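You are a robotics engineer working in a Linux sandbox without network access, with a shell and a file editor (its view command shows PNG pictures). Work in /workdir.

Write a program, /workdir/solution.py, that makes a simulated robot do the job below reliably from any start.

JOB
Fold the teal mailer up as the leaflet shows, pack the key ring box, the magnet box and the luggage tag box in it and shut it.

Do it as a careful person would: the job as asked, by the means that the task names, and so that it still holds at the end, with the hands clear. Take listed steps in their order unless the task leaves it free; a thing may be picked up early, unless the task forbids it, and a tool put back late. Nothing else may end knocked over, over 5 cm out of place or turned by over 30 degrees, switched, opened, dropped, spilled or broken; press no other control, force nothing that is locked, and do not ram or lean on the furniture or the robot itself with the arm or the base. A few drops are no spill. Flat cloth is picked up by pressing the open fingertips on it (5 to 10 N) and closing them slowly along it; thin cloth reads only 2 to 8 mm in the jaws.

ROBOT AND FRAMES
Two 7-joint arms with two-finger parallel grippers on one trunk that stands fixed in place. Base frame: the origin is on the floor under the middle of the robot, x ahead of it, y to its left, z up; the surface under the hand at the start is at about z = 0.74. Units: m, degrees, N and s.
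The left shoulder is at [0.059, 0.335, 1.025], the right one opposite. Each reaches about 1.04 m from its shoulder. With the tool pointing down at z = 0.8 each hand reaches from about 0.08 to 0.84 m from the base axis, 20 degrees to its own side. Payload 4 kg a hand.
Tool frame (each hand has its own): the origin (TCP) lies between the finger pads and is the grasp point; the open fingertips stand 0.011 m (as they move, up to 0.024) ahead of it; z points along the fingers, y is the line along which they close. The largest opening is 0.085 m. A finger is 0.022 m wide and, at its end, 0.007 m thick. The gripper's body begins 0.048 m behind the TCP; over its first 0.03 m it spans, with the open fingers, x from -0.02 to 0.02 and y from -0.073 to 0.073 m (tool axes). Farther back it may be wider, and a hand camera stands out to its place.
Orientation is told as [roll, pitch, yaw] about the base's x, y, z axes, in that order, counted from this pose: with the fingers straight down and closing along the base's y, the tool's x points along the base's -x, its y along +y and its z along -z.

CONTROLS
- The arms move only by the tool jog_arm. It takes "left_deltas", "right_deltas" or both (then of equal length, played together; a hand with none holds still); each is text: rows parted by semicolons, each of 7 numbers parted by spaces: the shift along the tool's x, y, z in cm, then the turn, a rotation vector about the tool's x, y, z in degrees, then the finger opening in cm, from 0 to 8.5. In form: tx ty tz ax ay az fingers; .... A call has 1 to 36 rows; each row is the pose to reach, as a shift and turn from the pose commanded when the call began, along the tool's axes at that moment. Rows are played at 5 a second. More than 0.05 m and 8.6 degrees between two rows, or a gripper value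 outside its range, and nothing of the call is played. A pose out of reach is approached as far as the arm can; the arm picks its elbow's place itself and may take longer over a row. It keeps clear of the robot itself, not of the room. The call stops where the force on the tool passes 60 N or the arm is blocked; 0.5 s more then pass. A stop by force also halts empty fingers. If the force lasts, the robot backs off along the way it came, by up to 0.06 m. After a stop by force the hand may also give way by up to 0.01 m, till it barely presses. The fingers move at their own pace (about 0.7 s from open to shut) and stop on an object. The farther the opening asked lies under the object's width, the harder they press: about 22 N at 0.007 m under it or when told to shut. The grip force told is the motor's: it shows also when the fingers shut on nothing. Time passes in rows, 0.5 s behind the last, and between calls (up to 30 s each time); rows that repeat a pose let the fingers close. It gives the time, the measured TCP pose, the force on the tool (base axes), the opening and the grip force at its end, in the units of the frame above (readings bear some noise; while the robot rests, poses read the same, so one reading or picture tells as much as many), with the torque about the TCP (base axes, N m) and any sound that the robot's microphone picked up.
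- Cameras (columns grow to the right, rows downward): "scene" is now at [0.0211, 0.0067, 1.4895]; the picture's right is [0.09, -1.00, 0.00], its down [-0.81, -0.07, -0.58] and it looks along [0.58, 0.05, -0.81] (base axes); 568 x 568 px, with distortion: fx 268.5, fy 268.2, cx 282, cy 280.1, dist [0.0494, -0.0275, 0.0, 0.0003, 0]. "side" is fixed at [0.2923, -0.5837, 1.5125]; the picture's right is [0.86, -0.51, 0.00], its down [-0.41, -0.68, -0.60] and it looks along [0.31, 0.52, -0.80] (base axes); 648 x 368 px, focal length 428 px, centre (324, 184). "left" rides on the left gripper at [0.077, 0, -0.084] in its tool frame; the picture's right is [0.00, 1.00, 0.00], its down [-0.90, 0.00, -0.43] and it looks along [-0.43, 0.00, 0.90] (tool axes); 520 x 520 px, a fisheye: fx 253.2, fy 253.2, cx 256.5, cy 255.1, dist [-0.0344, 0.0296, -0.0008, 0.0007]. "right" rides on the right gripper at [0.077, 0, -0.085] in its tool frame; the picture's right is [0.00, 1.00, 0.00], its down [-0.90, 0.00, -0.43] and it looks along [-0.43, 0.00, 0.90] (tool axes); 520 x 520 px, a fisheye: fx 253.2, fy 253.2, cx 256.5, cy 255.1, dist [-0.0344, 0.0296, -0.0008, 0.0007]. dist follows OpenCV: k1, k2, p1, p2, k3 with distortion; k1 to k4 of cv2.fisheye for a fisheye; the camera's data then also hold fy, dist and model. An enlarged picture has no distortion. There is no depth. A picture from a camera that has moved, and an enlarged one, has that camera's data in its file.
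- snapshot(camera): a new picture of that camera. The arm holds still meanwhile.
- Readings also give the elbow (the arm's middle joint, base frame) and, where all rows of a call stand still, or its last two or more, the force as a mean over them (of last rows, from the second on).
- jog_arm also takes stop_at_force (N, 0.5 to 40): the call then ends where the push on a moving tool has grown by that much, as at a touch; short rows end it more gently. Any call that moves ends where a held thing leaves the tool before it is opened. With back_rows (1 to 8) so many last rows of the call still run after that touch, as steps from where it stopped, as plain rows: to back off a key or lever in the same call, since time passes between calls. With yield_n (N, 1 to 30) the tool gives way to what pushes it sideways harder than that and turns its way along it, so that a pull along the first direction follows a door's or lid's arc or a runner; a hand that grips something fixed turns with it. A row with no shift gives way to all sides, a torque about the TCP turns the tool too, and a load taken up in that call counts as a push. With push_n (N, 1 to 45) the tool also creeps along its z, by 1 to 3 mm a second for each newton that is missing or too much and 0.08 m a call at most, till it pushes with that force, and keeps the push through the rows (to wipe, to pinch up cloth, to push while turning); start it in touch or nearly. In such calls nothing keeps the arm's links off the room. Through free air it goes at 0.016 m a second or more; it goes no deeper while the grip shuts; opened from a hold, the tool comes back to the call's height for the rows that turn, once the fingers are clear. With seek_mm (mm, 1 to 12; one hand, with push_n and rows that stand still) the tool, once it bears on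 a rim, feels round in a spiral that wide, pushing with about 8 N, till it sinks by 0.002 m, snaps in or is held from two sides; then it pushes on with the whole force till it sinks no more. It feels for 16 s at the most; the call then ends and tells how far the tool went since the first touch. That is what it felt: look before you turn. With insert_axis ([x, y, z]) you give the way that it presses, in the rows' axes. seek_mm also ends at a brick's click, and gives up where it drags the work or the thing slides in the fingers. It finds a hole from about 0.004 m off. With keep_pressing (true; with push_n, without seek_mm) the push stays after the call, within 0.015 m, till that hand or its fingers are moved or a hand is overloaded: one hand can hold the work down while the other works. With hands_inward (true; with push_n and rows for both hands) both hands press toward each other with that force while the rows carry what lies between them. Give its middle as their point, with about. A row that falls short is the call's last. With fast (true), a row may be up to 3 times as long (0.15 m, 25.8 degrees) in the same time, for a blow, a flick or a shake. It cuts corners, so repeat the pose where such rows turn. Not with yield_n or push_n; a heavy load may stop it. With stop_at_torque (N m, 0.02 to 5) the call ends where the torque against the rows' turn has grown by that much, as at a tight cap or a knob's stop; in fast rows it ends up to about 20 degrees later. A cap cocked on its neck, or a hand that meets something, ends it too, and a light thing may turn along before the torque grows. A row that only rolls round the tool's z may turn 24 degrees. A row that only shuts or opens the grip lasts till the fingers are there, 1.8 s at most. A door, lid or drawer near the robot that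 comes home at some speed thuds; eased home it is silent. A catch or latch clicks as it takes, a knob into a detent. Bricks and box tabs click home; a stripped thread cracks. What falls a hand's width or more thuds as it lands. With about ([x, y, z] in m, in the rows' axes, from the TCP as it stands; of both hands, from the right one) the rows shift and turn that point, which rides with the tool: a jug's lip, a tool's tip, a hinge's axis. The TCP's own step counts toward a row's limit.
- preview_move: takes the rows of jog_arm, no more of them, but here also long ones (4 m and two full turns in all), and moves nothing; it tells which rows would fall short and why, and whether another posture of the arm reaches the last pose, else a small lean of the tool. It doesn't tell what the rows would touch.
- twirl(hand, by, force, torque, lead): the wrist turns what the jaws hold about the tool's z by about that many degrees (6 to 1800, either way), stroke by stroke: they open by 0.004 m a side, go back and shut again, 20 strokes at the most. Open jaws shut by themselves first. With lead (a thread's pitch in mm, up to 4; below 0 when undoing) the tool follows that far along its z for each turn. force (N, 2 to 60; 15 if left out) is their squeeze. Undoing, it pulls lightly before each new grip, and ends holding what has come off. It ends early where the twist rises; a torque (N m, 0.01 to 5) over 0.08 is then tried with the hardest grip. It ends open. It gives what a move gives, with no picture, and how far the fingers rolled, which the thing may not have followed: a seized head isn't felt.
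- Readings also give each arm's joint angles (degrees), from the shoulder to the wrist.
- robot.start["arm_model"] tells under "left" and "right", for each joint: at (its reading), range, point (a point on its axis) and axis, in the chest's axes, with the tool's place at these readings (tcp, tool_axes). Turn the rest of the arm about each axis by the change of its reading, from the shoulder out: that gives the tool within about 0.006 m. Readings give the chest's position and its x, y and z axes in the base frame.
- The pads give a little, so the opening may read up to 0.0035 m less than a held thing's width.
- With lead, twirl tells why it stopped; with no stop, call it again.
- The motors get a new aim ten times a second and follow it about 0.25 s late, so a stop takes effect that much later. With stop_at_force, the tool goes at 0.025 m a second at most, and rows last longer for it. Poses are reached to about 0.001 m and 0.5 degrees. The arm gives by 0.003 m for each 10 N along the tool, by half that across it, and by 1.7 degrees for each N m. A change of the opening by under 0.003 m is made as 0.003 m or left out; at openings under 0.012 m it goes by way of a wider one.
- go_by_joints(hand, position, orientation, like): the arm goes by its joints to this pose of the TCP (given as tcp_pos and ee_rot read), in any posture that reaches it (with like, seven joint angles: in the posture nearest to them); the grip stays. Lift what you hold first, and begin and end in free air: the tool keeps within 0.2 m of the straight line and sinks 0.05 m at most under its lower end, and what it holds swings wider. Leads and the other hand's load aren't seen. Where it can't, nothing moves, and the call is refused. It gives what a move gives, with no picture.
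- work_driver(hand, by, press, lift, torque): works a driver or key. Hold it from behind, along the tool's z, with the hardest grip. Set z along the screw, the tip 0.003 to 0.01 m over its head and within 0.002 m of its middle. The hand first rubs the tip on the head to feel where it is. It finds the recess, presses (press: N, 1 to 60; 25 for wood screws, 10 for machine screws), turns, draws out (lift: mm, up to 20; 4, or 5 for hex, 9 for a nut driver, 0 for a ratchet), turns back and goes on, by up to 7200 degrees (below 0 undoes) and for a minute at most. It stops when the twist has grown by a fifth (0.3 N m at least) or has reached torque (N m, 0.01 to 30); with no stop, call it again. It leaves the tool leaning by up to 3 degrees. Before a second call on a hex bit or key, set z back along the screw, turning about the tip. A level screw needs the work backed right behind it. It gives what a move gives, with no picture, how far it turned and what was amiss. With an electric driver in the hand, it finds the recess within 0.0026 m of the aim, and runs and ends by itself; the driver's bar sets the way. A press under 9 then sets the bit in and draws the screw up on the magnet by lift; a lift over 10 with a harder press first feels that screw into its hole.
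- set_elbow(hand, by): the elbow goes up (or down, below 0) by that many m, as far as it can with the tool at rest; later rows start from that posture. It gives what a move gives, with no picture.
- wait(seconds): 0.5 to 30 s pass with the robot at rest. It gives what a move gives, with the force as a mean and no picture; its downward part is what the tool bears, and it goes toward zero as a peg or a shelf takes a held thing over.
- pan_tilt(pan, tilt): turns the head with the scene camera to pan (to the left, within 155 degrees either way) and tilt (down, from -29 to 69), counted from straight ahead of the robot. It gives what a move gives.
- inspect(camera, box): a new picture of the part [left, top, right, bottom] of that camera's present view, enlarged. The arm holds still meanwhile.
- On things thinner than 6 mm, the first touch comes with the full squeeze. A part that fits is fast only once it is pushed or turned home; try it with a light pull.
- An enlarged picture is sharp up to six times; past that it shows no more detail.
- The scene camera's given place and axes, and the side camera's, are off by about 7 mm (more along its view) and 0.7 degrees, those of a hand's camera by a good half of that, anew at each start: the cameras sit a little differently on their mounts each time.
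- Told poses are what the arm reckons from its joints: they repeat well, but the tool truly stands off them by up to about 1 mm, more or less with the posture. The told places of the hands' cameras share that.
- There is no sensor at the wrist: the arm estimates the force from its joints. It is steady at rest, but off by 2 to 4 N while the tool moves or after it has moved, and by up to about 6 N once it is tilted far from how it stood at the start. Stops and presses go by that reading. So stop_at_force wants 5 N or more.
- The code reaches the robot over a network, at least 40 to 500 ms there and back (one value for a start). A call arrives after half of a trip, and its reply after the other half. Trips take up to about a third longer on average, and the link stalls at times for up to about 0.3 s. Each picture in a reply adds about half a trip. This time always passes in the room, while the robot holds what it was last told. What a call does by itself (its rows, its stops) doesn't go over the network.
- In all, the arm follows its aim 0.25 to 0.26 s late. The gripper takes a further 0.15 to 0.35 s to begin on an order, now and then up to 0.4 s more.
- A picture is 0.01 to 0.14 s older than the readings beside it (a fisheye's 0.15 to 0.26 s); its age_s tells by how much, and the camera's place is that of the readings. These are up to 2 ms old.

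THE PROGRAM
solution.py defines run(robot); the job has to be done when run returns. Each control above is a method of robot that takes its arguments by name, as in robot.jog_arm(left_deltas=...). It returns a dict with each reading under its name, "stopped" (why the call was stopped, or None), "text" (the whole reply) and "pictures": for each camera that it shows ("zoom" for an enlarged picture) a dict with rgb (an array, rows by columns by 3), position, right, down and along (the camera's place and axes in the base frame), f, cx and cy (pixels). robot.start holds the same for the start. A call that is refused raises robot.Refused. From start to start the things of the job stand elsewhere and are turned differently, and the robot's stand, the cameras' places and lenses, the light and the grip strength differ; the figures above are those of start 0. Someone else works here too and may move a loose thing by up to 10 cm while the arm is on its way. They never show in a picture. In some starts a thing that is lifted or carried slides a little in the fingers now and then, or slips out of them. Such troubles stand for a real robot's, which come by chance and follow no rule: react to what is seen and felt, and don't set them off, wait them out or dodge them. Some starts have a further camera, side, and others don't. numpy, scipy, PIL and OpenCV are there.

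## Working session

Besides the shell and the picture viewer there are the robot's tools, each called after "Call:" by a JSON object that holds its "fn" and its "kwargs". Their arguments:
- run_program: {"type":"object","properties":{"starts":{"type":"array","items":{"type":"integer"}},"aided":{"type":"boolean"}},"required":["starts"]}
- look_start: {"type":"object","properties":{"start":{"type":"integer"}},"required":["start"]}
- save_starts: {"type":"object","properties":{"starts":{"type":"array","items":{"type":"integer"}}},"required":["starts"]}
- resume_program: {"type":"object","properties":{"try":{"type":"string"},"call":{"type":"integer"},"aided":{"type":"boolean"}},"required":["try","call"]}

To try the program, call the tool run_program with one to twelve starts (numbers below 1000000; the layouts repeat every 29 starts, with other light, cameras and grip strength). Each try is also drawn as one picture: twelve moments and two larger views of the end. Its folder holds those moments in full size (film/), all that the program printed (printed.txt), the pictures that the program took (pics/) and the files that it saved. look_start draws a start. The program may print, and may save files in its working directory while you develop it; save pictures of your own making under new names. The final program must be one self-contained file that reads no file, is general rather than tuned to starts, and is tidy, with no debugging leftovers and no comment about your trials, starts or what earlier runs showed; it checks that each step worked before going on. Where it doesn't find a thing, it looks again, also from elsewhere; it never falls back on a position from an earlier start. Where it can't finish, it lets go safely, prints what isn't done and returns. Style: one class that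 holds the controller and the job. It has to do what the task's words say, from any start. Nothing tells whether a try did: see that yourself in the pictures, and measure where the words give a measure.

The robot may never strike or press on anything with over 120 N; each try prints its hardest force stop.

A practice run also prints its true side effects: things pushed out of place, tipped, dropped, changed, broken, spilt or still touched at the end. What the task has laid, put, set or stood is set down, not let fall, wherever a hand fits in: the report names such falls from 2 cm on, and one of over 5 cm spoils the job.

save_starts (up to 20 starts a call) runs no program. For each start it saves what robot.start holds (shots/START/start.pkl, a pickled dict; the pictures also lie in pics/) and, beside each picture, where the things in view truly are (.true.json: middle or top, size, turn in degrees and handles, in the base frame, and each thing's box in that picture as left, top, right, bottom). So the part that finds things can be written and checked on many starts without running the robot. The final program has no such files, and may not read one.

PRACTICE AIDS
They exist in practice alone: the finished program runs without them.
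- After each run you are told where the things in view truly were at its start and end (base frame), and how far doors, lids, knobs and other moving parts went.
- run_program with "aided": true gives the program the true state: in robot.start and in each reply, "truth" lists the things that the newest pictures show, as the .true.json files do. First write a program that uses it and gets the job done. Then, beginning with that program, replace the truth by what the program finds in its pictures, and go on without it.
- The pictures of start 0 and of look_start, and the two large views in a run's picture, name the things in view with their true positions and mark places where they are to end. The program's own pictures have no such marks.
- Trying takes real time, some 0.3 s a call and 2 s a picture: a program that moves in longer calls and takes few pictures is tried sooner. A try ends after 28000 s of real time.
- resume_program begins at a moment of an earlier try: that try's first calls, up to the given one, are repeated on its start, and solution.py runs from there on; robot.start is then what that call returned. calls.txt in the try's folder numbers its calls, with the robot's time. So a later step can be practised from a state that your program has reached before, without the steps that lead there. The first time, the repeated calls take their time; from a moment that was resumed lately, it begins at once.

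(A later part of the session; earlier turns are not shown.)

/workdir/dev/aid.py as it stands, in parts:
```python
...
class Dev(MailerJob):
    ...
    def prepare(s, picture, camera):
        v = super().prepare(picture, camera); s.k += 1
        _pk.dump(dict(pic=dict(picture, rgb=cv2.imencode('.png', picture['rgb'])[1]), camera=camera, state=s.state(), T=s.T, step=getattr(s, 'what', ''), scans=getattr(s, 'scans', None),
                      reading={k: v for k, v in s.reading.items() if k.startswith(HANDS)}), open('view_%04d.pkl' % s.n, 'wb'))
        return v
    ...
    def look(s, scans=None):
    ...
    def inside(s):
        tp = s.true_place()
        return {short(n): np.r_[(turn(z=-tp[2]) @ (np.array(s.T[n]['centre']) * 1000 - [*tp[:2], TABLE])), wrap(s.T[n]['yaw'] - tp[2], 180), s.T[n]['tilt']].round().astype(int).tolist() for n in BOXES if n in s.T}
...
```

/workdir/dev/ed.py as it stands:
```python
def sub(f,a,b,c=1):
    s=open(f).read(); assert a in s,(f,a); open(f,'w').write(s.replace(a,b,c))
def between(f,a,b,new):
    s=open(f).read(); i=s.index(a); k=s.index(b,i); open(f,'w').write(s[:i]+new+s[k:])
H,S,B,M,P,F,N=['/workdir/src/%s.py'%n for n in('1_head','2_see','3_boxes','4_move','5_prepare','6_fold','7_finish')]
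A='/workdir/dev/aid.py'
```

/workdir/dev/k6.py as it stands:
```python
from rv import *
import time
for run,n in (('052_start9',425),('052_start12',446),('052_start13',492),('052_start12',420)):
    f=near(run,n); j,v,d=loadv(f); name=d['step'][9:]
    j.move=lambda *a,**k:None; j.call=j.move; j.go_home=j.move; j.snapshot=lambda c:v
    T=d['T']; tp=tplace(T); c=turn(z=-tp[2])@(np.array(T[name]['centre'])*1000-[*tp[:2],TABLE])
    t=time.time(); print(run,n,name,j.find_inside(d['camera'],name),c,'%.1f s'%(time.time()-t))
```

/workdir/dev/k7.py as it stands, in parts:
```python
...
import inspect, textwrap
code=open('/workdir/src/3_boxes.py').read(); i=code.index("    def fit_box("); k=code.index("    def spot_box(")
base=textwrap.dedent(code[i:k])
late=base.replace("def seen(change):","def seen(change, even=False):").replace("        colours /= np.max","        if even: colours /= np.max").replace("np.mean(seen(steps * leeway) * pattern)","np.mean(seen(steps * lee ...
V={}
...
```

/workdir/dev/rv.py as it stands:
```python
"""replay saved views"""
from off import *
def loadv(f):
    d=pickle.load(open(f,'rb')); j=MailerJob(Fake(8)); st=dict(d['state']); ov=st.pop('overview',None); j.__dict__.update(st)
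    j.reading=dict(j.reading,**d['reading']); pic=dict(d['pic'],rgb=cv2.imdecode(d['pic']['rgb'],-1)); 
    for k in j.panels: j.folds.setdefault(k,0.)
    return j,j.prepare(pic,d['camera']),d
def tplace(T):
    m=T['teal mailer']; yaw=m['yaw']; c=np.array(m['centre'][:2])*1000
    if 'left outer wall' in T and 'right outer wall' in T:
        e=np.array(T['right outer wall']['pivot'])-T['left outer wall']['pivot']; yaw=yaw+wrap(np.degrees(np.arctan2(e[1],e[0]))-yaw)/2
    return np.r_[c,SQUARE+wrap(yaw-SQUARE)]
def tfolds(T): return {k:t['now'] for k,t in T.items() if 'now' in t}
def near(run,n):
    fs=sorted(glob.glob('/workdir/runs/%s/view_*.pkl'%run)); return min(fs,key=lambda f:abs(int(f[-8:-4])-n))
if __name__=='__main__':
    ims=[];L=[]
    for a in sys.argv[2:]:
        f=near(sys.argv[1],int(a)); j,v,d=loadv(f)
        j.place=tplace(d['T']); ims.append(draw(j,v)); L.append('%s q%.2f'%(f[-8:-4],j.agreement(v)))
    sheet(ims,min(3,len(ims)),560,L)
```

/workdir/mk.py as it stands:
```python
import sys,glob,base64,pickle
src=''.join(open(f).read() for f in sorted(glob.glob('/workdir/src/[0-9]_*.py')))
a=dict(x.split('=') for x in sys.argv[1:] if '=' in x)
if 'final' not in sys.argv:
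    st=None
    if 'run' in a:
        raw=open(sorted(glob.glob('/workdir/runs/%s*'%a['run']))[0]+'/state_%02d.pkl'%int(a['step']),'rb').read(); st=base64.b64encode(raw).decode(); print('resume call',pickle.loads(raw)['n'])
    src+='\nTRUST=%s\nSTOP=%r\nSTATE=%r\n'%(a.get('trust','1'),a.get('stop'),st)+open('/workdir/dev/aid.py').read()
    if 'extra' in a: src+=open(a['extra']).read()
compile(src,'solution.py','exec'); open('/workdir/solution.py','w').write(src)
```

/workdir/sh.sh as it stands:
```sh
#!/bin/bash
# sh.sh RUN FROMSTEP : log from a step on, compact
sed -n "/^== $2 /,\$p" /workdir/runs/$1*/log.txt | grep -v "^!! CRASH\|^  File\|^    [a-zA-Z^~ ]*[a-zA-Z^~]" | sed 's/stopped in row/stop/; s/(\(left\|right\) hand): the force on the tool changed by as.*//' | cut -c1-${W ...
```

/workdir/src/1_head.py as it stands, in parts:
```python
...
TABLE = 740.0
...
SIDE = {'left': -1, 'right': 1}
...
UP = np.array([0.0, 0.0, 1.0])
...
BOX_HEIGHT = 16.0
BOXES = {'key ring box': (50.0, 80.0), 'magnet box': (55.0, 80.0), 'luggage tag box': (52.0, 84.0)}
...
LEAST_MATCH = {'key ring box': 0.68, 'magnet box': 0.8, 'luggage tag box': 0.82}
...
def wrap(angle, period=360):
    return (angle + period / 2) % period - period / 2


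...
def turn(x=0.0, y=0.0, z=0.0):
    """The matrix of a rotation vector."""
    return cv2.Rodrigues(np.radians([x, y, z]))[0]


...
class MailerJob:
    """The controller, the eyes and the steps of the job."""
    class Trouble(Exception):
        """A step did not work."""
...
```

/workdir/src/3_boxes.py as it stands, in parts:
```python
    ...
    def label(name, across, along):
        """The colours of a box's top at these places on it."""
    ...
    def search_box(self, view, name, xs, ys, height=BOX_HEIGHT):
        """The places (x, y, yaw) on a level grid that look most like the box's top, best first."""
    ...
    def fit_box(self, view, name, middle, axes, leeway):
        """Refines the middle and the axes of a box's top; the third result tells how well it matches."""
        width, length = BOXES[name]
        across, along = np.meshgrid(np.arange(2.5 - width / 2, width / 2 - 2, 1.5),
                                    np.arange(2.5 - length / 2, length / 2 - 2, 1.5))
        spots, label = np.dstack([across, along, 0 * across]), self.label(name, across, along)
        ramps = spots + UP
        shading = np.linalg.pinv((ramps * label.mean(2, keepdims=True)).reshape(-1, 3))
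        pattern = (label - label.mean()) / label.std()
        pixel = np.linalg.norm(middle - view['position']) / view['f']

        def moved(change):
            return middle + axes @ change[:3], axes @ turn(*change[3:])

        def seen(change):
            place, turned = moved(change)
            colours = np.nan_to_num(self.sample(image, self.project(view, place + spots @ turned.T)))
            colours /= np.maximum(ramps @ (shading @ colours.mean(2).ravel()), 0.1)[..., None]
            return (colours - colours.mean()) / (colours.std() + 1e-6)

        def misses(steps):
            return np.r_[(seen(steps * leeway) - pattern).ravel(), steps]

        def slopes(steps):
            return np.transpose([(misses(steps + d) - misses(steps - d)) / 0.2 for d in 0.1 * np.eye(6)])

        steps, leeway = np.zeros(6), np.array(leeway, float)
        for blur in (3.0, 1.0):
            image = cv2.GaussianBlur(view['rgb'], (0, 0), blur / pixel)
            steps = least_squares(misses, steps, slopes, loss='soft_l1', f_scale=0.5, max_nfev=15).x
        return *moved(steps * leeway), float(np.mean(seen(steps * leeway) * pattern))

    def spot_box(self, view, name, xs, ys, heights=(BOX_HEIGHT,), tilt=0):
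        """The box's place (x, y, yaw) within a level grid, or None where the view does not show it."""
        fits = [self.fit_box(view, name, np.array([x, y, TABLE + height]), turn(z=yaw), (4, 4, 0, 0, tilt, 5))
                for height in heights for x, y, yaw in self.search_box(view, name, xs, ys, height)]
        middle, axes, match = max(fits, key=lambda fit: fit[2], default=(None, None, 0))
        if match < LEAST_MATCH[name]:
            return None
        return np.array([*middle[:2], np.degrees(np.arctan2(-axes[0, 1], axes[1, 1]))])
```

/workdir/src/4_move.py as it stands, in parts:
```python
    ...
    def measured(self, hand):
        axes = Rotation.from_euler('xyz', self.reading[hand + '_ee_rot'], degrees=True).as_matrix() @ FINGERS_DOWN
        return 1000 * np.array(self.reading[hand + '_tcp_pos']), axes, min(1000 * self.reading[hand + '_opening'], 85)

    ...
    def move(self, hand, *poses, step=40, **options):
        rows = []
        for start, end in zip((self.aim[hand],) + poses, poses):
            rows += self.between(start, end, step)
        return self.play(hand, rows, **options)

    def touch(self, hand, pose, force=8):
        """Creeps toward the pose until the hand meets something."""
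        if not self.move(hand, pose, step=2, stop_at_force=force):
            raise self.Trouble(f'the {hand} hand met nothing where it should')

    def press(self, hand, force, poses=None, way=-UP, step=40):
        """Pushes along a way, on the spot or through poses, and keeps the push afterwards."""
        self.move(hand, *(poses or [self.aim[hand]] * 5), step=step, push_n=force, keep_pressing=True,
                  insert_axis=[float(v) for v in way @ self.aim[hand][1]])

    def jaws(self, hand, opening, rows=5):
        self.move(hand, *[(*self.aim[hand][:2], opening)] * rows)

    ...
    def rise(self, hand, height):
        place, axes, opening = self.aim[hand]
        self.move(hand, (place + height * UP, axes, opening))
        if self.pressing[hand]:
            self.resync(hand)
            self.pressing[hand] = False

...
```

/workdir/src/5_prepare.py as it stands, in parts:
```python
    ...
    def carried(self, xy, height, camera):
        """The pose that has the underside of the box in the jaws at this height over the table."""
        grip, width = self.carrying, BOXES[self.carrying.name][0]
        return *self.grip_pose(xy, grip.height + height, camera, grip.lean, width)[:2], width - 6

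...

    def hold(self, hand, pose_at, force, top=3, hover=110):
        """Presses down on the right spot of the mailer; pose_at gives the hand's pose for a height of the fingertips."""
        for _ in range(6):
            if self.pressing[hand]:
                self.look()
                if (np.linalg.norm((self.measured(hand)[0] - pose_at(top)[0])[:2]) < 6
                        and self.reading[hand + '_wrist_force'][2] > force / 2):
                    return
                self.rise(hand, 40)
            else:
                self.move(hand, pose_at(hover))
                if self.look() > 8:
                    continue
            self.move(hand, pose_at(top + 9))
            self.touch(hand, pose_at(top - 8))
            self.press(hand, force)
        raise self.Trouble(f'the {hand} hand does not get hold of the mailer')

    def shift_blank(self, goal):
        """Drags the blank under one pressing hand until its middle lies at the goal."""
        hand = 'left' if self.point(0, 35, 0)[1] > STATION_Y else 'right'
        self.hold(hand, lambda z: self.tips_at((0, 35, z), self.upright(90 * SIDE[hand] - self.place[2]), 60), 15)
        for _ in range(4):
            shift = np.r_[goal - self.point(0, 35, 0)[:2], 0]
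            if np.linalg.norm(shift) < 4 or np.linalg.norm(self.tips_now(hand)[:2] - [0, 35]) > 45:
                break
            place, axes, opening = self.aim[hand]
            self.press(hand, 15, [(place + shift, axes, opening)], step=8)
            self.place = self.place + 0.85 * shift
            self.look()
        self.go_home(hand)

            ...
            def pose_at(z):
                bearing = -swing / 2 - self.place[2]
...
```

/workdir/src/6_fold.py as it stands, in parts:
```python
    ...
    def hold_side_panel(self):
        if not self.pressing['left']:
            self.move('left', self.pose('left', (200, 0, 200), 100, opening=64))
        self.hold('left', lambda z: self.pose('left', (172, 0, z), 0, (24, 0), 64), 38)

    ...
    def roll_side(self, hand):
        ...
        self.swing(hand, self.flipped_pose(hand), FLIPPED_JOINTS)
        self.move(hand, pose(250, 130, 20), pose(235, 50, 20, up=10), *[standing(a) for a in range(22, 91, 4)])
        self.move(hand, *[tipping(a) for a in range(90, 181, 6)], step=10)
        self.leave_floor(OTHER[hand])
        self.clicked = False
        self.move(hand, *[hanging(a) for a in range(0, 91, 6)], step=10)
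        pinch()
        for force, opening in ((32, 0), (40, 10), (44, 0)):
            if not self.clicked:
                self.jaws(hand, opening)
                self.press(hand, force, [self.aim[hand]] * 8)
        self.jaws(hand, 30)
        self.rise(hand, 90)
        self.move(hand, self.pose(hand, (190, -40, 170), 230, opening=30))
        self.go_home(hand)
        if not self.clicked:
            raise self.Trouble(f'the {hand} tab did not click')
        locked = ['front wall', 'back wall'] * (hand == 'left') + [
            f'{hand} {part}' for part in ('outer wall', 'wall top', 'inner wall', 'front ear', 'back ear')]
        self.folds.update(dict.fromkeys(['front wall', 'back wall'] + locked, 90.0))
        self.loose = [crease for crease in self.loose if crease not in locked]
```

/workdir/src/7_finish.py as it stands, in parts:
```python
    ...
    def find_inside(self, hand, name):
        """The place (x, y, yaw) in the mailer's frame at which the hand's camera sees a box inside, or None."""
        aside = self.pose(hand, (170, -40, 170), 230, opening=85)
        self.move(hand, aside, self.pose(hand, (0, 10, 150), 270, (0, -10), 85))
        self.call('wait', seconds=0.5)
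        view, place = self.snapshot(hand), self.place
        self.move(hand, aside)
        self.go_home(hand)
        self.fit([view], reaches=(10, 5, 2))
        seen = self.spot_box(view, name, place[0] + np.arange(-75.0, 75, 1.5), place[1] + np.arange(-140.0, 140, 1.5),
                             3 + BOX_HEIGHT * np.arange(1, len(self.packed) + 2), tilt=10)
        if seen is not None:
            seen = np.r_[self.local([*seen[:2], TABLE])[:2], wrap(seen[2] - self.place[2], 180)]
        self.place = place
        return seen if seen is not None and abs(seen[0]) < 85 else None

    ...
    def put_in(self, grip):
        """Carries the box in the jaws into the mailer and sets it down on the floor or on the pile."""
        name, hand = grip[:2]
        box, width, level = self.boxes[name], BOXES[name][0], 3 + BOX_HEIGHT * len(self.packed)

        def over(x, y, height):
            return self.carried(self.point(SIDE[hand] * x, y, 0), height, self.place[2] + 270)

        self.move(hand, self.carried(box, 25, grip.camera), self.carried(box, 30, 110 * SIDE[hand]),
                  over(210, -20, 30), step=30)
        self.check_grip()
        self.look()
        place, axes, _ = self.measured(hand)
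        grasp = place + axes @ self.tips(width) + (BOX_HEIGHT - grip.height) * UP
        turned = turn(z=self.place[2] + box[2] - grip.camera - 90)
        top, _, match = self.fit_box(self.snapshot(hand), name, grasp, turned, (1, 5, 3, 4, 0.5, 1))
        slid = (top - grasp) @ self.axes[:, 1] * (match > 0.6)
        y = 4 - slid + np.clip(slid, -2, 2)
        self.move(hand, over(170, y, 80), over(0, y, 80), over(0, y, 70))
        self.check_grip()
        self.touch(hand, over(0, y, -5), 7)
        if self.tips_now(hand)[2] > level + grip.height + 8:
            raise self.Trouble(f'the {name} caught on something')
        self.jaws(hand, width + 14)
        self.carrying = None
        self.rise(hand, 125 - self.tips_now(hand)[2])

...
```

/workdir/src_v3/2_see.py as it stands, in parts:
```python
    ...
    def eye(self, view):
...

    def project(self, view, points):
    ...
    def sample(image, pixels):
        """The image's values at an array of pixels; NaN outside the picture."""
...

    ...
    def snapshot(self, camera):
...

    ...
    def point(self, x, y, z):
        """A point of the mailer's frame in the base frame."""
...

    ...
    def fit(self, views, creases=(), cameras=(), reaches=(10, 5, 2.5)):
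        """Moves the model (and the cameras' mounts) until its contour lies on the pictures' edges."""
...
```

```bash
cd /workdir/dev; cat > k8.py <<'E'
from rv import *
import textwrap,re
code=open('/workdir/src/3_boxes.py').read(); i=code.index("    def fit_box("); k=code.index("    def spot_box(")
base=textwrap.dedent(code[i:k])
late=base.replace("def seen(change):","def seen(change, even=False):").replace("        colours /= np.max","        if even: colours /= np.max").replace("np.mean(seen(steps * leeway) * pattern)","np.mean(seen(steps * leeway, True) * pattern)")
V={}
for nm,c in (('shade',base),('late',late)):
    g=dict(globals()); exec(c,g); V[nm]=g['fit_box']
R=[]
rng=np.random.default_rng(0)
for log in sorted(glob.glob('/workdir/runs/05[24]_*/log.txt')):
    for l in open(log):
        m=re.match(r' box (\d+) (\w+) (\w+) .* z ([\d.]+)',l)
        if not m: continue
        f=log.replace('log.txt','view_%04d.pkl'%int(m.group(1)))
        j,v,d=loadv(f); name=[n for n in BOXES if n[0]==m.group(2)[0]][0]; t=d['T'][name]; C=np.array(t['centre'])*1000+[0,0,8]
        if abs(C[2]-756)>1.5: continue
        row=[list(BOXES).index(name),m.group(3)=='scene']
        st=C+[*rng.uniform(-2,2,2),0]; yaw=t['yaw']+rng.uniform(-5,5)
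        for nm in V:
            p,a,q=V[nm](j,v,name,st,turn(z=yaw),(4,4,0,0,0,5)); row+=[np.linalg.norm((p-C)[:2]),abs(wrap(np.degrees(np.arctan2(-a[0,1],a[1,1]))-t['yaw'])),q]
        R.append(row)
R=np.array(R); np.set_printoptions(precision=2)
for b in range(3):
    for sc in (0,1):
        h=R[(R[:,0]==b)&(R[:,1]==sc)]; print(b,sc,len(h),'max pos',h[:,2::3].max(0),'mean',h[:,2::3].mean(0),'max yaw',h[:,3::3].max(0),'min q',h[:,4::3].min(0))
E
python3 k8.py; python3 k7.py
```

```text
hand 0 20 tilt 0.0 z -1.2469596324029906 1.327733039604027 true y 0.0 1.6 | max err [4.92 3.37 4.17 4.98 4.08 4.13] mean [2.63 0.49 0.7  2.74 0.7  0.71] min q [0.69 0.68 0.72 0.72 0.72 0.72]
hand 1 19 tilt 1.0 z -0.9895637605552565 0.9106259930675833 true y 0.1 1.9 | max err [6.49 7.49 6.34 4.5  7.42 6.91] mean [-0.66 -0.67 -0.42  0.11 -0.62 -0.5 ] min q [0.89 0.89 0.89 0.89 0.89 0.88]
hand 2 21 tilt 1.0 z -6.195616219616909 1.3789939029646803 true y -0.5 1.2 | max err [30.99  6.93  7.98  5.36  7.04  8.06] mean [ 1.92 -2.15 -0.39  0.91 -2.08 -0.42] min q [0.85 0.84 0.85 0.84 0.84 0.85]
inside 0 24 max err [1.62 1.63 1.61 1.63] min q [0.79 0.8  0.79 0.79] min lead [0.04 0.04 0.05 0.05] mean lead [0.06 0.06 0.06 0.06]
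inside 1 19 max err [2.81 2.83 2.96 3.  ] min q [0.91 0.91 0.91 0.91] min lead [-0.02 -0.02 -0.02 -0.02] mean lead [0. 0. 0. 0.]
inside 2 21 max err [2.32 2.32 2.67 2.67] min q [0.95 0.95 0.95 0.95] min lead [0.04 0.04 0.04 0.04] mean lead [0.05 0.04 0.04 0.04]Traceback (most recent call last):
  File "/workdir/dev/k8.py", line 16, in <module>
    j,v,d=loadv(f); name=[n for n in BOXES if n[0]==m.group(2)[0]][0]; t=d['T'][name]; C=np.array(t['centre'])*1000+[0,0,8]
          ~~~~~^^^
  File "/workdir/dev/rv.py", line 4, in loadv
    d=pickle.load(open(f,'rb')); j=MailerJob(Fake(8)); st=dict(d['state']); ov=st.pop('overview',None); j.__dict__.update(st)
                  ~~~~^^^^^^^^
FileNotFoundError: [Errno 2] No such file or directory: '/workdir/runs/054_start0/view_0393.pkl'
```

```bash
cd /workdir/dev; sed -i "s|        j,v,d=loadv(f); name=\[n|        if not os.path.exists(f): continue\n        j,v,d=loadv(f); name=[n|; s|^import textwrap,re|import textwrap,re,os|" k8.py; python3 k8.py
```

```text
0 0 31 max pos [3.57 3.61] mean [1.64 1.64] max yaw [1.12 1.04] min q [0.88 0.88]
0 1 66 max pos [3.48 3.47] mean [2.02 2.03] max yaw [1.33 1.14] min q [0.81 0.81]
1 0 42 max pos [4.99 4.99] mean [1.93 1.93] max yaw [1.59 2.49] min q [0.9 0.9]
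1 1 72 max pos [4.24 4.25] mean [2.26 2.26] max yaw [1.71 2.14] min q [0.9 0.9]
2 0 30 max pos [3.82 3.78] mean [1.69 1.69] max yaw [0.93 1.02] min q [0.96 0.96]
2 1 66 max pos [3.13 3.17] mean [1.81 1.83] max yaw [1.65 2.32] min q [0.93 0.93]
```

```bash
cd /workdir; cp -r src src_v4; PYTHONPATH=dev python3 - <<'E'
from ed import *
between(B,"        spots, label = np.dstack([across, along, 0 * across])","    def spot_box(",'''        spots, label = np.dstack([across, along, 0 * across]), self.label(name, across, along)
        pixel = np.linalg.norm(middle - view['position']) / view['f']

        def standard(colours):
            return (colours - colours.mean()) / (colours.std() + 1e-6)

        def moved(steps):
            change = steps * leeway
            return middle + axes @ change[:3], axes @ turn(*change[3:])

        def seen(steps):
            place, turned = moved(steps)
            return np.nan_to_num(self.sample(image, self.project(view, place + spots @ turned.T)))

        def misses(steps):
            return np.r_[(standard(seen(steps)) - pattern).ravel(), steps]

        def slopes(steps):
            return np.transpose([(misses(steps + d) - misses(steps - d)) / 0.2 for d in 0.1 * np.eye(6)])

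        best, pattern = np.zeros(6), standard(label)
        for blur in (3.0, 1.0):
            image = cv2.GaussianBlur(view['rgb'], (0, 0), blur / pixel)
            best = least_squares(misses, best, slopes, loss='soft_l1', f_scale=0.5, max_nfev=15).x
        ramps, top = spots + UP, seen(best)
        shading = np.linalg.pinv((ramps * label.mean(2, keepdims=True)).reshape(-1, 3)) @ top.mean(2).ravel()
        evenly_lit = top / np.maximum(ramps @ shading, 0.1)[..., None]
        return *moved(best), float(np.mean(standard(evenly_lit) * pattern))

''')
s=open(B).read(); i=s.index("    def spot_box(")
open(B,'w').write(s[:i]+'''    def spot_box(self, view, name, xs, ys, heights=(BOX_HEIGHT,), tilt=0):
        """The box's place (x, y, yaw) within a level grid, at the first height at which the view shows it, or None."""
        for height in heights:
            fits = [self.fit_box(view, name, np.array([x, y, TABLE + height]), turn(z=yaw), (4, 4, 0, 0, tilt, 5))
                    for x, y, yaw in self.search_box(view, name, xs, ys, height)]
            middle, axes, match = max(fits, key=lambda fit: fit[2], default=(None, None, 0))
            if match >= LEAST_MATCH[name]:
                return np.array([*middle[:2], np.degrees(np.arctan2(-axes[0, 1], axes[1, 1]))])
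        return None
''')
sub(N,'''        seen = self.spot_box(view, name, place[0] + np.arange(-75.0, 75, 1.5), place[1] + np.arange(-140.0, 140, 1.5),
                             3 + BOX_HEIGHT * np.arange(1, len(self.packed) + 2), tilt=10)
''','''        xs, ys = place[0] + np.arange(-75.0, 75, 1.5), place[1] + np.arange(-140.0, 140, 1.5)
        seen = self.spot_box(view, name, xs, ys, 3 + BOX_HEIGHT * np.arange(len(self.packed) + 1, 0, -1), tilt=10)
''')
sub(N,'''        slid = (top - grasp) @ self.axes[:, 1] * (match > 0.6)
        y = 4 - slid + np.clip(slid, -2, 2)
''','''        slid = (top - grasp) @ self.axes[:, 1]
        y = 4 - slid if match > 0.6 and abs(slid) > 6 else 4
''')
sub(F,'''            if not self.clicked:
                self.jaws(hand, opening)
                self.press(hand, force, [self.aim[hand]] * 8)
''','''            self.jaws(hand, opening)
            self.press(hand, force, [self.aim[hand]] * 8)
            if self.clicked:
                break
''')
between(P,"    def hold(self","    def shift_blank",'''    def hold(self, hand, pose_at, force, top=3, hover=110, leeway=6):
        """Presses down on the right spot of the mailer; pose_at gives the hand's pose for a fingertip height."""
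        for _ in range(6):
            if self.pressing[hand]:
                self.look()
                miss = np.linalg.norm((self.measured(hand)[0] - pose_at(top)[0])[:2])
                if miss < leeway and self.reading[hand + '_wrist_force'][2] > force / 2:
                    return
                self.rise(hand, 40)
            self.move(hand, pose_at(hover))
            if self.look() < 8:
                self.move(hand, pose_at(top + 9))
                self.touch(hand, pose_at(top - 8))
                self.press(hand, force)
        raise self.Trouble(f'the {hand} hand does not get hold of the mailer')

''')
sub(F,"(24, 0), 64), 38)","(24, 0), 64), 38, leeway=10)")
E
cd dev; python3 k6.py; cd ..; ./sh.sh 054_start8 22 | cut -c1-170 | head -70
```

```text
052_start9 425 key ring box [2.  0.1 2.3] [ 2. -0. 11.] 0.8 s
052_start12 446 luggage tag box None [-194.   -11.5    8. ] 2.2 s
052_start13 492 luggage tag box [ 0.5 -6.3  0.1] [-0. -5. 43.] 0.9 s
052_start12 420 magnet box [-1.1 -1.5 -0.3] [-1. -0. 27.] 0.9 s
== 22 pack the key ring box (call 333)
 look 334 x1 [492. -49. -89.] err [ 1.3  0.5 -0.1] q 0.93 {} tilt 0 | bw=89 fw=89 lbe=89 lfe=89 liw=85 low=90 lwt=94 rbe=89 rfe=89 riw=85 row=90 rwt=94
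 box 335 krb scene [ 518.  344. -180.] z 0.748 tilt 0 err [1.2 0.2 0.3] m 0.83
   336 jog left tip [-392.6   32.7  135. ] F [-0.2  0.2 -0.2] w 85.3 q [-11  32 -18  97  18  54  74]  
   337 jog left tip [-393.    32.2   69.5] F [-0.7 -1.4 -0.2] w 85.3 q [ -4  38 -13 101  25  46  65]  
 box 339 krb left [ 518.  344. -180.] z 0.748 tilt 0 err [ 0.4  1.2 -0.3] m 0.90
   340 jog left tip [-393.4   31.2   30.3] F [-0.4 -1.1 -0.6] w 72.4 q [ -3  42 -11 103  27  41  63]  
   341 jog left tip [-393.4   31.3    4.3] F [-1.5  0.2  0.1] w 72.4 q [ -2  44 -10 103  28  37  61]  
   342 jog left tip [-393.1   31.4    5. ] F [-1.5  0.2 -0.8] w 56.4 q [ -2  44 -10 103  28  38  62]  
   343 jog left tip [-393.5   31.5    4.4] F [-1.7 -0.4 -0.7] w 49.6 q [ -2  44 -10 103  28  38  62]  
   344 jog left tip [-312.     8.4   34.9] F [-0.3 -1.2 -0.7] w 49.6 q [ -1  38 -22 113  43  33  88]  
   345 jog left tip [-209.9  -20.2   35.2] F [-0.4 -0.1  0.7] w 49.6 q [  3  39 -32 116  52  31 106]  
 look 346 x1 [492. -49. -89.] err [ 1.3  0.4 -0.1] q 0.94 {} tilt 0 | bw=89 fw=89 lbe=89 lfe=89 liw=85 low=90 lwt=94 rbe=89 rfe=89 riw=85 row=90 rwt=94
 note in hand krb [-0.4  2.1 -1.7] 0.74
   348 jog left tip [ 0.5  3.8 74.1] F [-0.1 -0.4  0.2] w 49.6 q [ 25  49 -36  83  43  55 104]  
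   349 jog left tip [0.3 4.9 7. ] F [-1.   0.8  3.5] w 49.6 q [ 27  55 -32  86  48  48  99]  
   350 jog left tip [0.6 5.1 7.1] F [-0.4 -0.2 -0.1] w 49.6 q [ 27  55 -32  86  48  48 100] stop 2 
   351 jog left tip [-0.2  3.7 10.1] F [ 0.2 -1.  -0.3] w 64.3 q [ 27  54 -32  86  48  48  99]  
   352 jog left tip [ -0.3   4.  125. ] F [-0.2 -1.1 -1.3] w 64.3 q [ 24  46 -38  80  40  61 107]  
   353 jog left tip [-114.5  -23.4  162.8] F [-0.4 -0.6 -1. ] w 85.3 q [ 11  35 -38  92  28  61  95]  
   354 jog left tip [ -0.5   8.9 150. ] F [-0.3 -2.   0.3] w 85.3 q [ 23  45 -40  78  39  64 109]  
   357 jog left tip [-170.9  -40.5  169.9] F [ 0.  -1.   0.1] w 85.3 q [  2  30 -38  98  21  59  92]  
   358 jog left tip [-171.   -40.4  248.6] F [-0.4 -0.8 -1.8] w 85.3 q [  1  26 -40  89  17  71  96]  
   359 go_ left tip [-391.5 -137.1  328.8] F [ 0.4 -1.5 -0.3] w 85.3 q [-25  -2 -21 102  -1  80  94]  
 box 359 krb left [496. -48.  91.] z 0.751 tilt 0 err [-0.5 -0.1  0.4] m 0.86
 found inside krb [-1.4  2.7  0.1] true [-1, 4, 11, 0, 0]
 inside {'krb': [-1, 4, 11, 0, 0], 'mb': [366, 20, 8, 89, 0], 'ltb': [-455, 142, 8, 37, 0]}
== 23 pack the magnet box (call 359)
 look 360 x1 [492. -49. -89.] err [ 1.5  0.2 -0.1] q 0.96 {} tilt 0 | bw=89 fw=89 lbe=89 lfe=89 liw=85 low=90 lwt=94 rbe=89 rfe=89 riw=85 row=90 rwt=94
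 box 361 mb scene [ 518. -415.  180.] z 0.748 tilt 0 err [ 1.7  2.5 -0.8] m 0.94
   362 jog right tip [364.8  20.9  70.7] F [-1.7  0.  -1.2] w 85.3 q [-12  38 -14 101  27  45  71]  
 box 364 mb right [ 518. -415.  180.] z 0.748 tilt 0 err [ 0.5 -0.2 -0.4] m 0.96
   365 jog right tip [367.6  19.4  30.7] F [-0.2  0.4 -0.2] w 77.2 q [-12  42 -12 103  29  39  69]  
   366 jog right tip [367.3  19.3   5.5] F [-1.5  0.7 -2.3] w 77.2 q [-11  44 -10 103  30  36  67]  
   367 jog right tip [367.3  19.2   5.4] F [-0.2  1.  -1.6] w 61.2 q [-11  44 -11 103  30  37  68]  
   368 jog right tip [367.5  19.1   5.3] F [-0.4  0.7 -2.3] w 54.1 q [-11  44 -11 103  30  37  68]  
   369 jog right tip [210.7 -19.8  34.2] F [-2.2 -0.3 -1.8] w 54.1 q [-13  38 -34 120  55  28 119]  
 look 370 x1 [492. -49. -89.] err [ 1.5  0.3 -0.1] q 0.96 {} tilt 0 | bw=89 fw=89 lbe=89 lfe=89 liw=85 low=90 lwt=94 rbe=89 rfe=89 riw=85 row=90 rwt=94
 note in hand mb [ 0.3  1.1 -1.1] 0.90
   372 jog right tip [ 0.7  4.6 73.8] F [ 0.8  0.2 -1.6] w 54.1 q [ 12  43 -39  98  46  48 108]  
   373 jog right tip [ 0.1  4.8 24.1] F [-1.9  0.6 -1.2] w 54.1 q [ 15  48 -34 100  51  41 103] stop 28 
   374 jog right tip [ 0.1  4.1 27.9] F [-1.1  0.3 -0.3] w 69.7 q [ 15  48 -34 100  51  41 103]  
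   375 jog right tip [  1.2   4.3 125.8] F [-0.3 -0.1 -2.4] w 69.7 q [ 10  40 -42  95  42  53 112]  
   376 jog right tip [  0.2   9.4 149.6] F [ 1.  -0.3 -1.5] w 85.3 q [ 10  39 -43  91  40  57 115]  
   379 jog right tip [170.6 -40.  170.7] F [ 0.6 -1.1 -2. ] w 85.3 q [-14  28 -41 103  21  57 105]  
   380 jog right tip [170.8 -39.8 248.8] F [-0.6 -0.1 -1.8] w 85.3 q [-16  22 -44  95  16  70 110]  
   381 go_ right tip [ 289.  -148.6  329.1] F [ 0.1  0.8 -0.8] w 85.3 q [-28  -2 -24 102  -1  80  94]  
 box 381 mb right [498. -49. -89.] z 0.767 tilt 0 err [-1.  -1.6 -0. ] m 0.96
 found inside mb [0.4 3.6 0. ] true [0, 6, 27, 0, 0]
 inside {'krb': [-1, 4, 11, 0, 0], 'mb': [0, 6, 27, 0, 0], 'ltb': [-455, 142, 8, 37, 0]}
== 24 pack the luggage tag box (call 381)
 look 382 x1 [492. -49. -89.] err [ 1.6  0.3 -0.1] q 0.97 {} tilt 0 | bw=89 fw=89 lbe=89 lfe=89 liw=85 low=90 lwt=94 rbe=89 rfe=89 riw=85 row=90 rwt=94
 box 383 ltb scene [626. 408. 128.] z 0.748 tilt 0 err [ 0.5  0.5 -0. ] m 0.93
   384 jog left tip [-455.6  139.9  200.3] F [-1.  -0.7 -0.1] w 85.3 q [-16  41 -17  66  12  75  90]  
   385 jog left tip [-455.8  141.5   70.8] F [-1.6 -0.8 -1.7] w 85.3 q [-19  46 -24  87  32  45 123]  
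 box 387 ltb left [626. 408. 128.] z 0.748 tilt 0 err [ 0.4  0.3 -0.4] m 0.96
   388 jog left tip [-455.   140.6   31.2] F [-0.7 -1.9 -0.5] w 74.5 q [-18  49 -22  89  34  40 121]  
   389 jog left tip [-455.2  141.4    6.3] F [-0.4  0.  -1. ] w 74.5 q [-17  51 -20  90  36  38 120]  
   390 jog left tip [-455.3  141.     5.9] F [-0.5 -0.2 -0.5] w 58.5 q [-17  50 -20  90  35  38 120]  
   391 jog left tip [-455.6  141.5    5.1] F [-0.8 -0.1 -0.8] w 50.7 q [-17  50 -20  90  35  38 120]  
   392 jog left tip [-407.2  109.1   36. ] F [-1.1 -0.6 -0.3] w 50.7 q [ -7  45 -15  93  30  42  98]  
   393 jog left tip [-210.1  -18.9   34.2] F [ 1.   0.4 -1.1] w 50.7 q [  7  38 -27 116  47  29 110]  
 look 394 x1 [492. -49. -89.] err [ 1.5  0.3 -0.1] q 0.97 {} tilt 0 | bw=89 fw=89 lbe=89 lfe=89 liw=85 low=90 lwt=94 rbe=89 rfe=89 riw=85 row=90 rwt=94
 note in hand ltb [-1.1 -3.6 -3.4] 0.85
   396 jog left tip [ 0.3  6.  74.5] F [-0.1 -0.7 -1.9] w 50.7 q [ 28  48 -30  83  38  53 107]  
   397 jog left tip [ 0.6  7.  39.9] F [ 0.7 -0.1 -0.2] w 50.7 q [ 28  50 -29  85  40  48 105] stop 21 
   398 jog left tip [-0.5  5.6 42.9] F [ 0.   0.3 -0.8] w 66.0 q [ 29  50 -29  85  41  49 105]  
   399 jog left tip [ -0.3   5.9 125.3] F [-0.5 -0.9 -0.3] w 66.0 q [ 27  44 -33  80  36  59 110]  
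   400 jog left tip [-113.5  -24.4  163.9] F [ 0.2 -0.3 -0.8] w 85.3 q [ 14  34 -32  91  24  60  98]  
   401 jog left tip [ -0.1   9.5 148.8] F [-0.4 -0.8 -1.5] w 85.3 q [ 26  44 -34  78  36  62 112]  
```

```bash
cd /workdir; cat > dev/x3.py <<'E'

DROPS = {'key ring box': [(150, 0, 30, 0), (50, -3, 70, 12)], 'magnet box': [(22, -6, 70, -8)], 'luggage tag box': [(52, 0, 70, 0)]}
def put_in(s, grip):
    name, hand = grip[:2]
    if not DROPS[name]: return MailerJob.put_in(s, grip)
    x, y, h, yaw = DROPS[name].pop(0); box = s.boxes[name]
    over = lambda x, y, height, yaw=0: s.carried(s.point(SIDE[hand] * x, y, 0), height, s.place[2] + 270 + yaw)
    s.move(hand, s.carried(box, 25, grip.camera), s.carried(box, 30, 110 * SIDE[hand]), over(210, -20, 30), step=30)
    if x < 140: s.move(hand, over(170, y, 80))
    s.move(hand, over(x, y, h + 10, yaw), over(x, y, h, yaw))
    s.jaws(hand, 70); s.carrying = None; s.snapshot('scene'); s.log(' DROPPED', name, s.inside())
    raise s.Trouble('test drop')
Dev.put_in = put_in
E
python3 mk.py run=054_start8 step=22 trust=0 extra=dev/x3.py
```

```text
resume call 333
```

Call:
{"fn": "resume_program", "kwargs": {"try": "054_start8", "call": 333, "aided": true}}

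```text
start 8: the program ran to its end; ended at 950 s after 113 calls; force stops 0; side effects: none; picture: runs/055_start8/film.png
truly, at the start (base frame, m): teal mailer middle [0.459, 0.048, 0.741], turned -89.0 degrees; key ring box middle [0.623, 0.255, 0.748], turned -148.0 degrees; teal mailer inside top [0.463, 0.048, 0.743], turned -89.0 degrees; magnet box middle [0.521, -0.246, 0.748], turned -138.0 degrees; luggage tag box middle [0.626, 0.408, 0.748], turned 128.0 degrees; teal mailer right back ear middle [0.543, -0.068, 0.741], turned to 0.0 degrees (shut 90.0, open 0.0); teal mailer right wall top middle [0.462, -0.117, 0.741], turned to -0.0 degrees (shut 90.0, open 0.0); teal mailer right outer wall middle [0.461, -0.082, 0.741], turned to -0.0 degrees (shut 90.0, open 0.0); teal mailer right inner wall middle [0.463, -0.151, 0.741], turned to -0.0 degrees (shut 90.0, open 0.0); teal mailer right lid wing middle [0.625, -0.059, 0.741], turned to 0.0 degrees (shut 90.0, open 0.0); teal mailer back wall middle [0.542, 0.049, 0.741], turned to -0.0 degrees (shut 90.0, open 0.0); teal mailer right front ear middle [0.38, -0.071, 0.741], turned to -0.0 degrees (shut 90.0, open 0.0); teal mailer lid middle [0.623, 0.051, 0.741], turned to -0.0 degrees (shut 90.0, open 0.0); teal mailer front wall middle [0.376, 0.046, 0.741], turned to 0.0 degrees (shut 90.0, open 0.0); teal mailer left inner wall middle [0.455, 0.247, 0.741], turned to -0.0 degrees (shut 90.0, open 0.0); teal mailer tuck flap middle [0.701, 0.052, 0.741], turned to -0.0 degrees (shut 90.0, open 0.0)
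truly, at the end (base frame, m): teal mailer middle [0.488, -0.048, 0.741], turned -90.0 degrees; key ring box middle [0.581, 0.024, 0.748], turned -90.0 degrees; teal mailer inside top [0.492, -0.048, 0.743], turned -90.0 degrees; magnet box middle [0.518, -0.415, 0.748], turned 180.0 degrees; luggage tag box middle [0.626, 0.408, 0.748], turned 128.0 degrees; teal mailer right lid wing middle [0.538, -0.158, 0.854], turned to 0.2 degrees (shut 90.0, open 0.0); teal mailer right wall top middle [0.489, -0.143, 0.804], turned to 94.1 degrees (shut 90.0, open 0.0); teal mailer tuck flap middle [0.536, -0.048, 0.932], turned to 1.3 degrees (shut 90.0, open 0.0); teal mailer right front ear middle [0.46, -0.143, 0.771], turned to 89.5 degrees (shut 90.0, open 0.0); teal mailer right outer wall middle [0.489, -0.147, 0.773], turned to 89.6 degrees (shut 90.0, open 0.0); teal mailer right inner wall middle [0.489, -0.139, 0.773], turned to 85.3 degrees (shut 90.0, open 0.0); teal mailer right back ear middle [0.517, -0.143, 0.771], turned to 89.5 degrees (shut 90.0, open 0.0); teal mailer left lid wing middle [0.538, 0.062, 0.854], turned to 1.4 degrees (shut 90.0, open 0.0); teal mailer lid middle [0.538, -0.048, 0.854], turned to 1.0 degrees (shut 90.0, open 0.0); teal mailer left wall top middle [0.488, 0.047, 0.804], turned to 94.0 degrees (shut 90.0, open 0.0); teal mailer front wall middle [0.437, -0.048, 0.773], turned to 90.3 degrees (shut 90.0, open 0.0)
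truly, parts that move: teal mailer right back ear turns from 90 (shut) to 0 (open) degrees: 0 at the start, -37.3 to 148.6 on the way, 89.5 at the end; teal mailer right wall top turns from 90 (shut) to 0 (open) degrees: -0 at the start, -0 to 94.9 on the way, 94.1 at the end; teal mailer right outer wall turns from 90 (shut) to 0 (open) degrees: -0 at the start, -0 to 90.4 on the way, 89.6 at the end; teal mailer right inner wall turns from 90 (shut) to 0 (open) degrees: -0 at the start, -0 to 109.9 on the way, 85.3 at the end; teal mailer right lid wing turns from 90 (shut) to 0 (open) degrees: 0 at the start, 0 to 0.3 on the way, 0.2 at the end; teal mailer back wall turns from 90 (shut) to 0 (open) degrees: -0 at the start, -0 to 150.6 on the way, 90.4 at the end; teal mailer right front ear turns from 90 (shut) to 0 (open) degrees: -0 at the start, -40.1 to 152.5 on the way, 89.5 at the end; teal mailer lid turns from 90 (shut) to 0 (open) degrees: -0 at the start, -0.3 to 8.7 on the way, 1 at the end
gave up 22
```

```bash
cd /workdir; cut -c1-190 runs/055_start8/log.txt | grep -v "^   [0-9]* \(jog\|go_\)" | head -60
```

```text
== 22 pack the key ring box (call 333)
 look 334 x1 [492. -49. -89.] err [1.3 0.4 0.2] q 0.96 {} tilt 0 | fw=89 lwt=94 rbe=89 rfe=89 riw=85 row=90 rwt=94
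 box 335 krb scene [ 518.  344. -180.] z 0.748 tilt 0 err [1.3 0.3 0.2] m 0.83
 box 339 krb left [ 518.  344. -180.] z 0.748 tilt 0 err [ 0.3  1.1 -0.2] m 0.89
 DROPPED key ring box {'krb': [-151, 0, 8, -1, 0], 'mb': [366, 20, 8, 89, 0], 'ltb': [-455, 142, 8, 37, 0]}
!! TROUBLE 348 While trying to pack the key ring box: test drop.
 look 352 x1 [492. -49. -89.] err [1.5 0.4 0.2] q 0.95 {} tilt 0 | bw=89 fw=89 lbe=89 lfe=89 liw=85 low=90 lwt=94 rbe=89 rfe=89 riw=85 row=90 rwt=94
!! BOX 358 krb right [489. 102.  90.] z 0.748 tilt 0 err None m 0.35
 found inside krb None true [-151, 0, 8, -1, 0]
 box 359 krb scene [489. 102.  90.] z 0.748 tilt 0 err [0.8 1.  0.5] m 0.84
 box 368 krb scene [487. 173.  88.] z 0.748 tilt 0 err [0.9 0.5 0.1] m 0.84
 box 373 krb left [487. 173.  88.] z 0.748 tilt 0 err [-1.   0.6 -0.6] m 0.90
 DROPPED key ring box {'krb': [-57, 108, 8, -24, 0], 'mb': [292, -119, 8, 53, 0], 'ltb': [-300, 463, 8, 1, 0]}
!! TROUBLE 384 While trying to pack the key ring box: test drop.
 look 390 x3 [ 437. -110.  -53.] err [ 0.4 -0.6 -0.2] q 0.63 {} tilt 0 | bw=91 fw=89 lbe=90 lfe=89 liw=85 low=90 lwt=94 rbe=90 rfe=89 riw=85 row=90 rwt=94
 look 392 x1 [ 437. -110.  -53.] err [ 1.  -0.3  1.3] q 0.70 {} tilt 0 | bw=91 fw=89 lbe=90 lfe=89 liw=85 low=90 lwt=94 rbe=90 rfe=89 riw=85 row=90 rwt=94
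 look 399 x1 [488. -48. -90.] err [0.5 0.4 0. ] q 0.80 {} tilt 0 | bw=90 fw=90 lbe=90 lfe=90 liw=85 low=90 lwt=94 rbe=90 rfe=90 riw=85 row=90 rwt=94
!! BOX 405 krb right [581.  24. -90.] z 0.748 tilt 0 err None m 0.35
 found inside krb None true [-72, 93, 8, 0, 0]
!! BOX 406 krb scene [581.  24. -90.] z 0.748 tilt 0 err None m 0.47
!! BOX 409 krb left [581.  24. -90.] z 0.748 tilt 0 err None m 0.50
!! BOX 413 krb right [581.  24. -90.] z 0.748 tilt 0 err None m 0.49
!! BOX 417 krb left [581.  24. -90.] z 0.748 tilt 0 err None m 0.54
!! BOX 421 krb right [581.  24. -90.] z 0.748 tilt 0 err None m 0.52
!! TROUBLE 422 While trying to pack the key ring box: the key ring box is not in sight.
 look 423 x1 [488. -48. -90.] err [0.5 0.4 0. ] q 0.79 {} tilt 0 | bw=90 fw=90 lbe=90 lfe=90 liw=85 low=90 lwt=94 rbe=90 rfe=90 riw=85 row=90 rwt=94
!! BOX 429 krb right [581.  24. -90.] z 0.748 tilt 0 err None m 0.36
 found inside krb None true [-72, 93, 8, 0, 0]
!! BOX 430 krb scene [581.  24. -90.] z 0.748 tilt 0 err None m 0.47
!! BOX 433 krb left [581.  24. -90.] z 0.748 tilt 0 err None m 0.50
!! BOX 437 krb right [581.  24. -90.] z 0.748 tilt 0 err None m 0.50
!! BOX 441 krb left [581.  24. -90.] z 0.748 tilt 0 err None m 0.55
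!! BOX 445 krb right [581.  24. -90.] z 0.748 tilt 0 err None m 0.52
!! TROUBLE 446 While trying to pack the key ring box: the key ring box is not in sight.
!! GAVE UP pack the key ring box
END bw=90 fw=90 lbe=90 lfe=90 liw=85 low=90 lwt=94 rbe=90 rfe=90 riw=85 row=90 rwt=94 {'krb': [-72, 93, 8, 0, 0], 'mb': [367, 30, 8, -90, 0], 'ltb': [-456, 138, 8, 38, 0]} sim 950 s real 205
```

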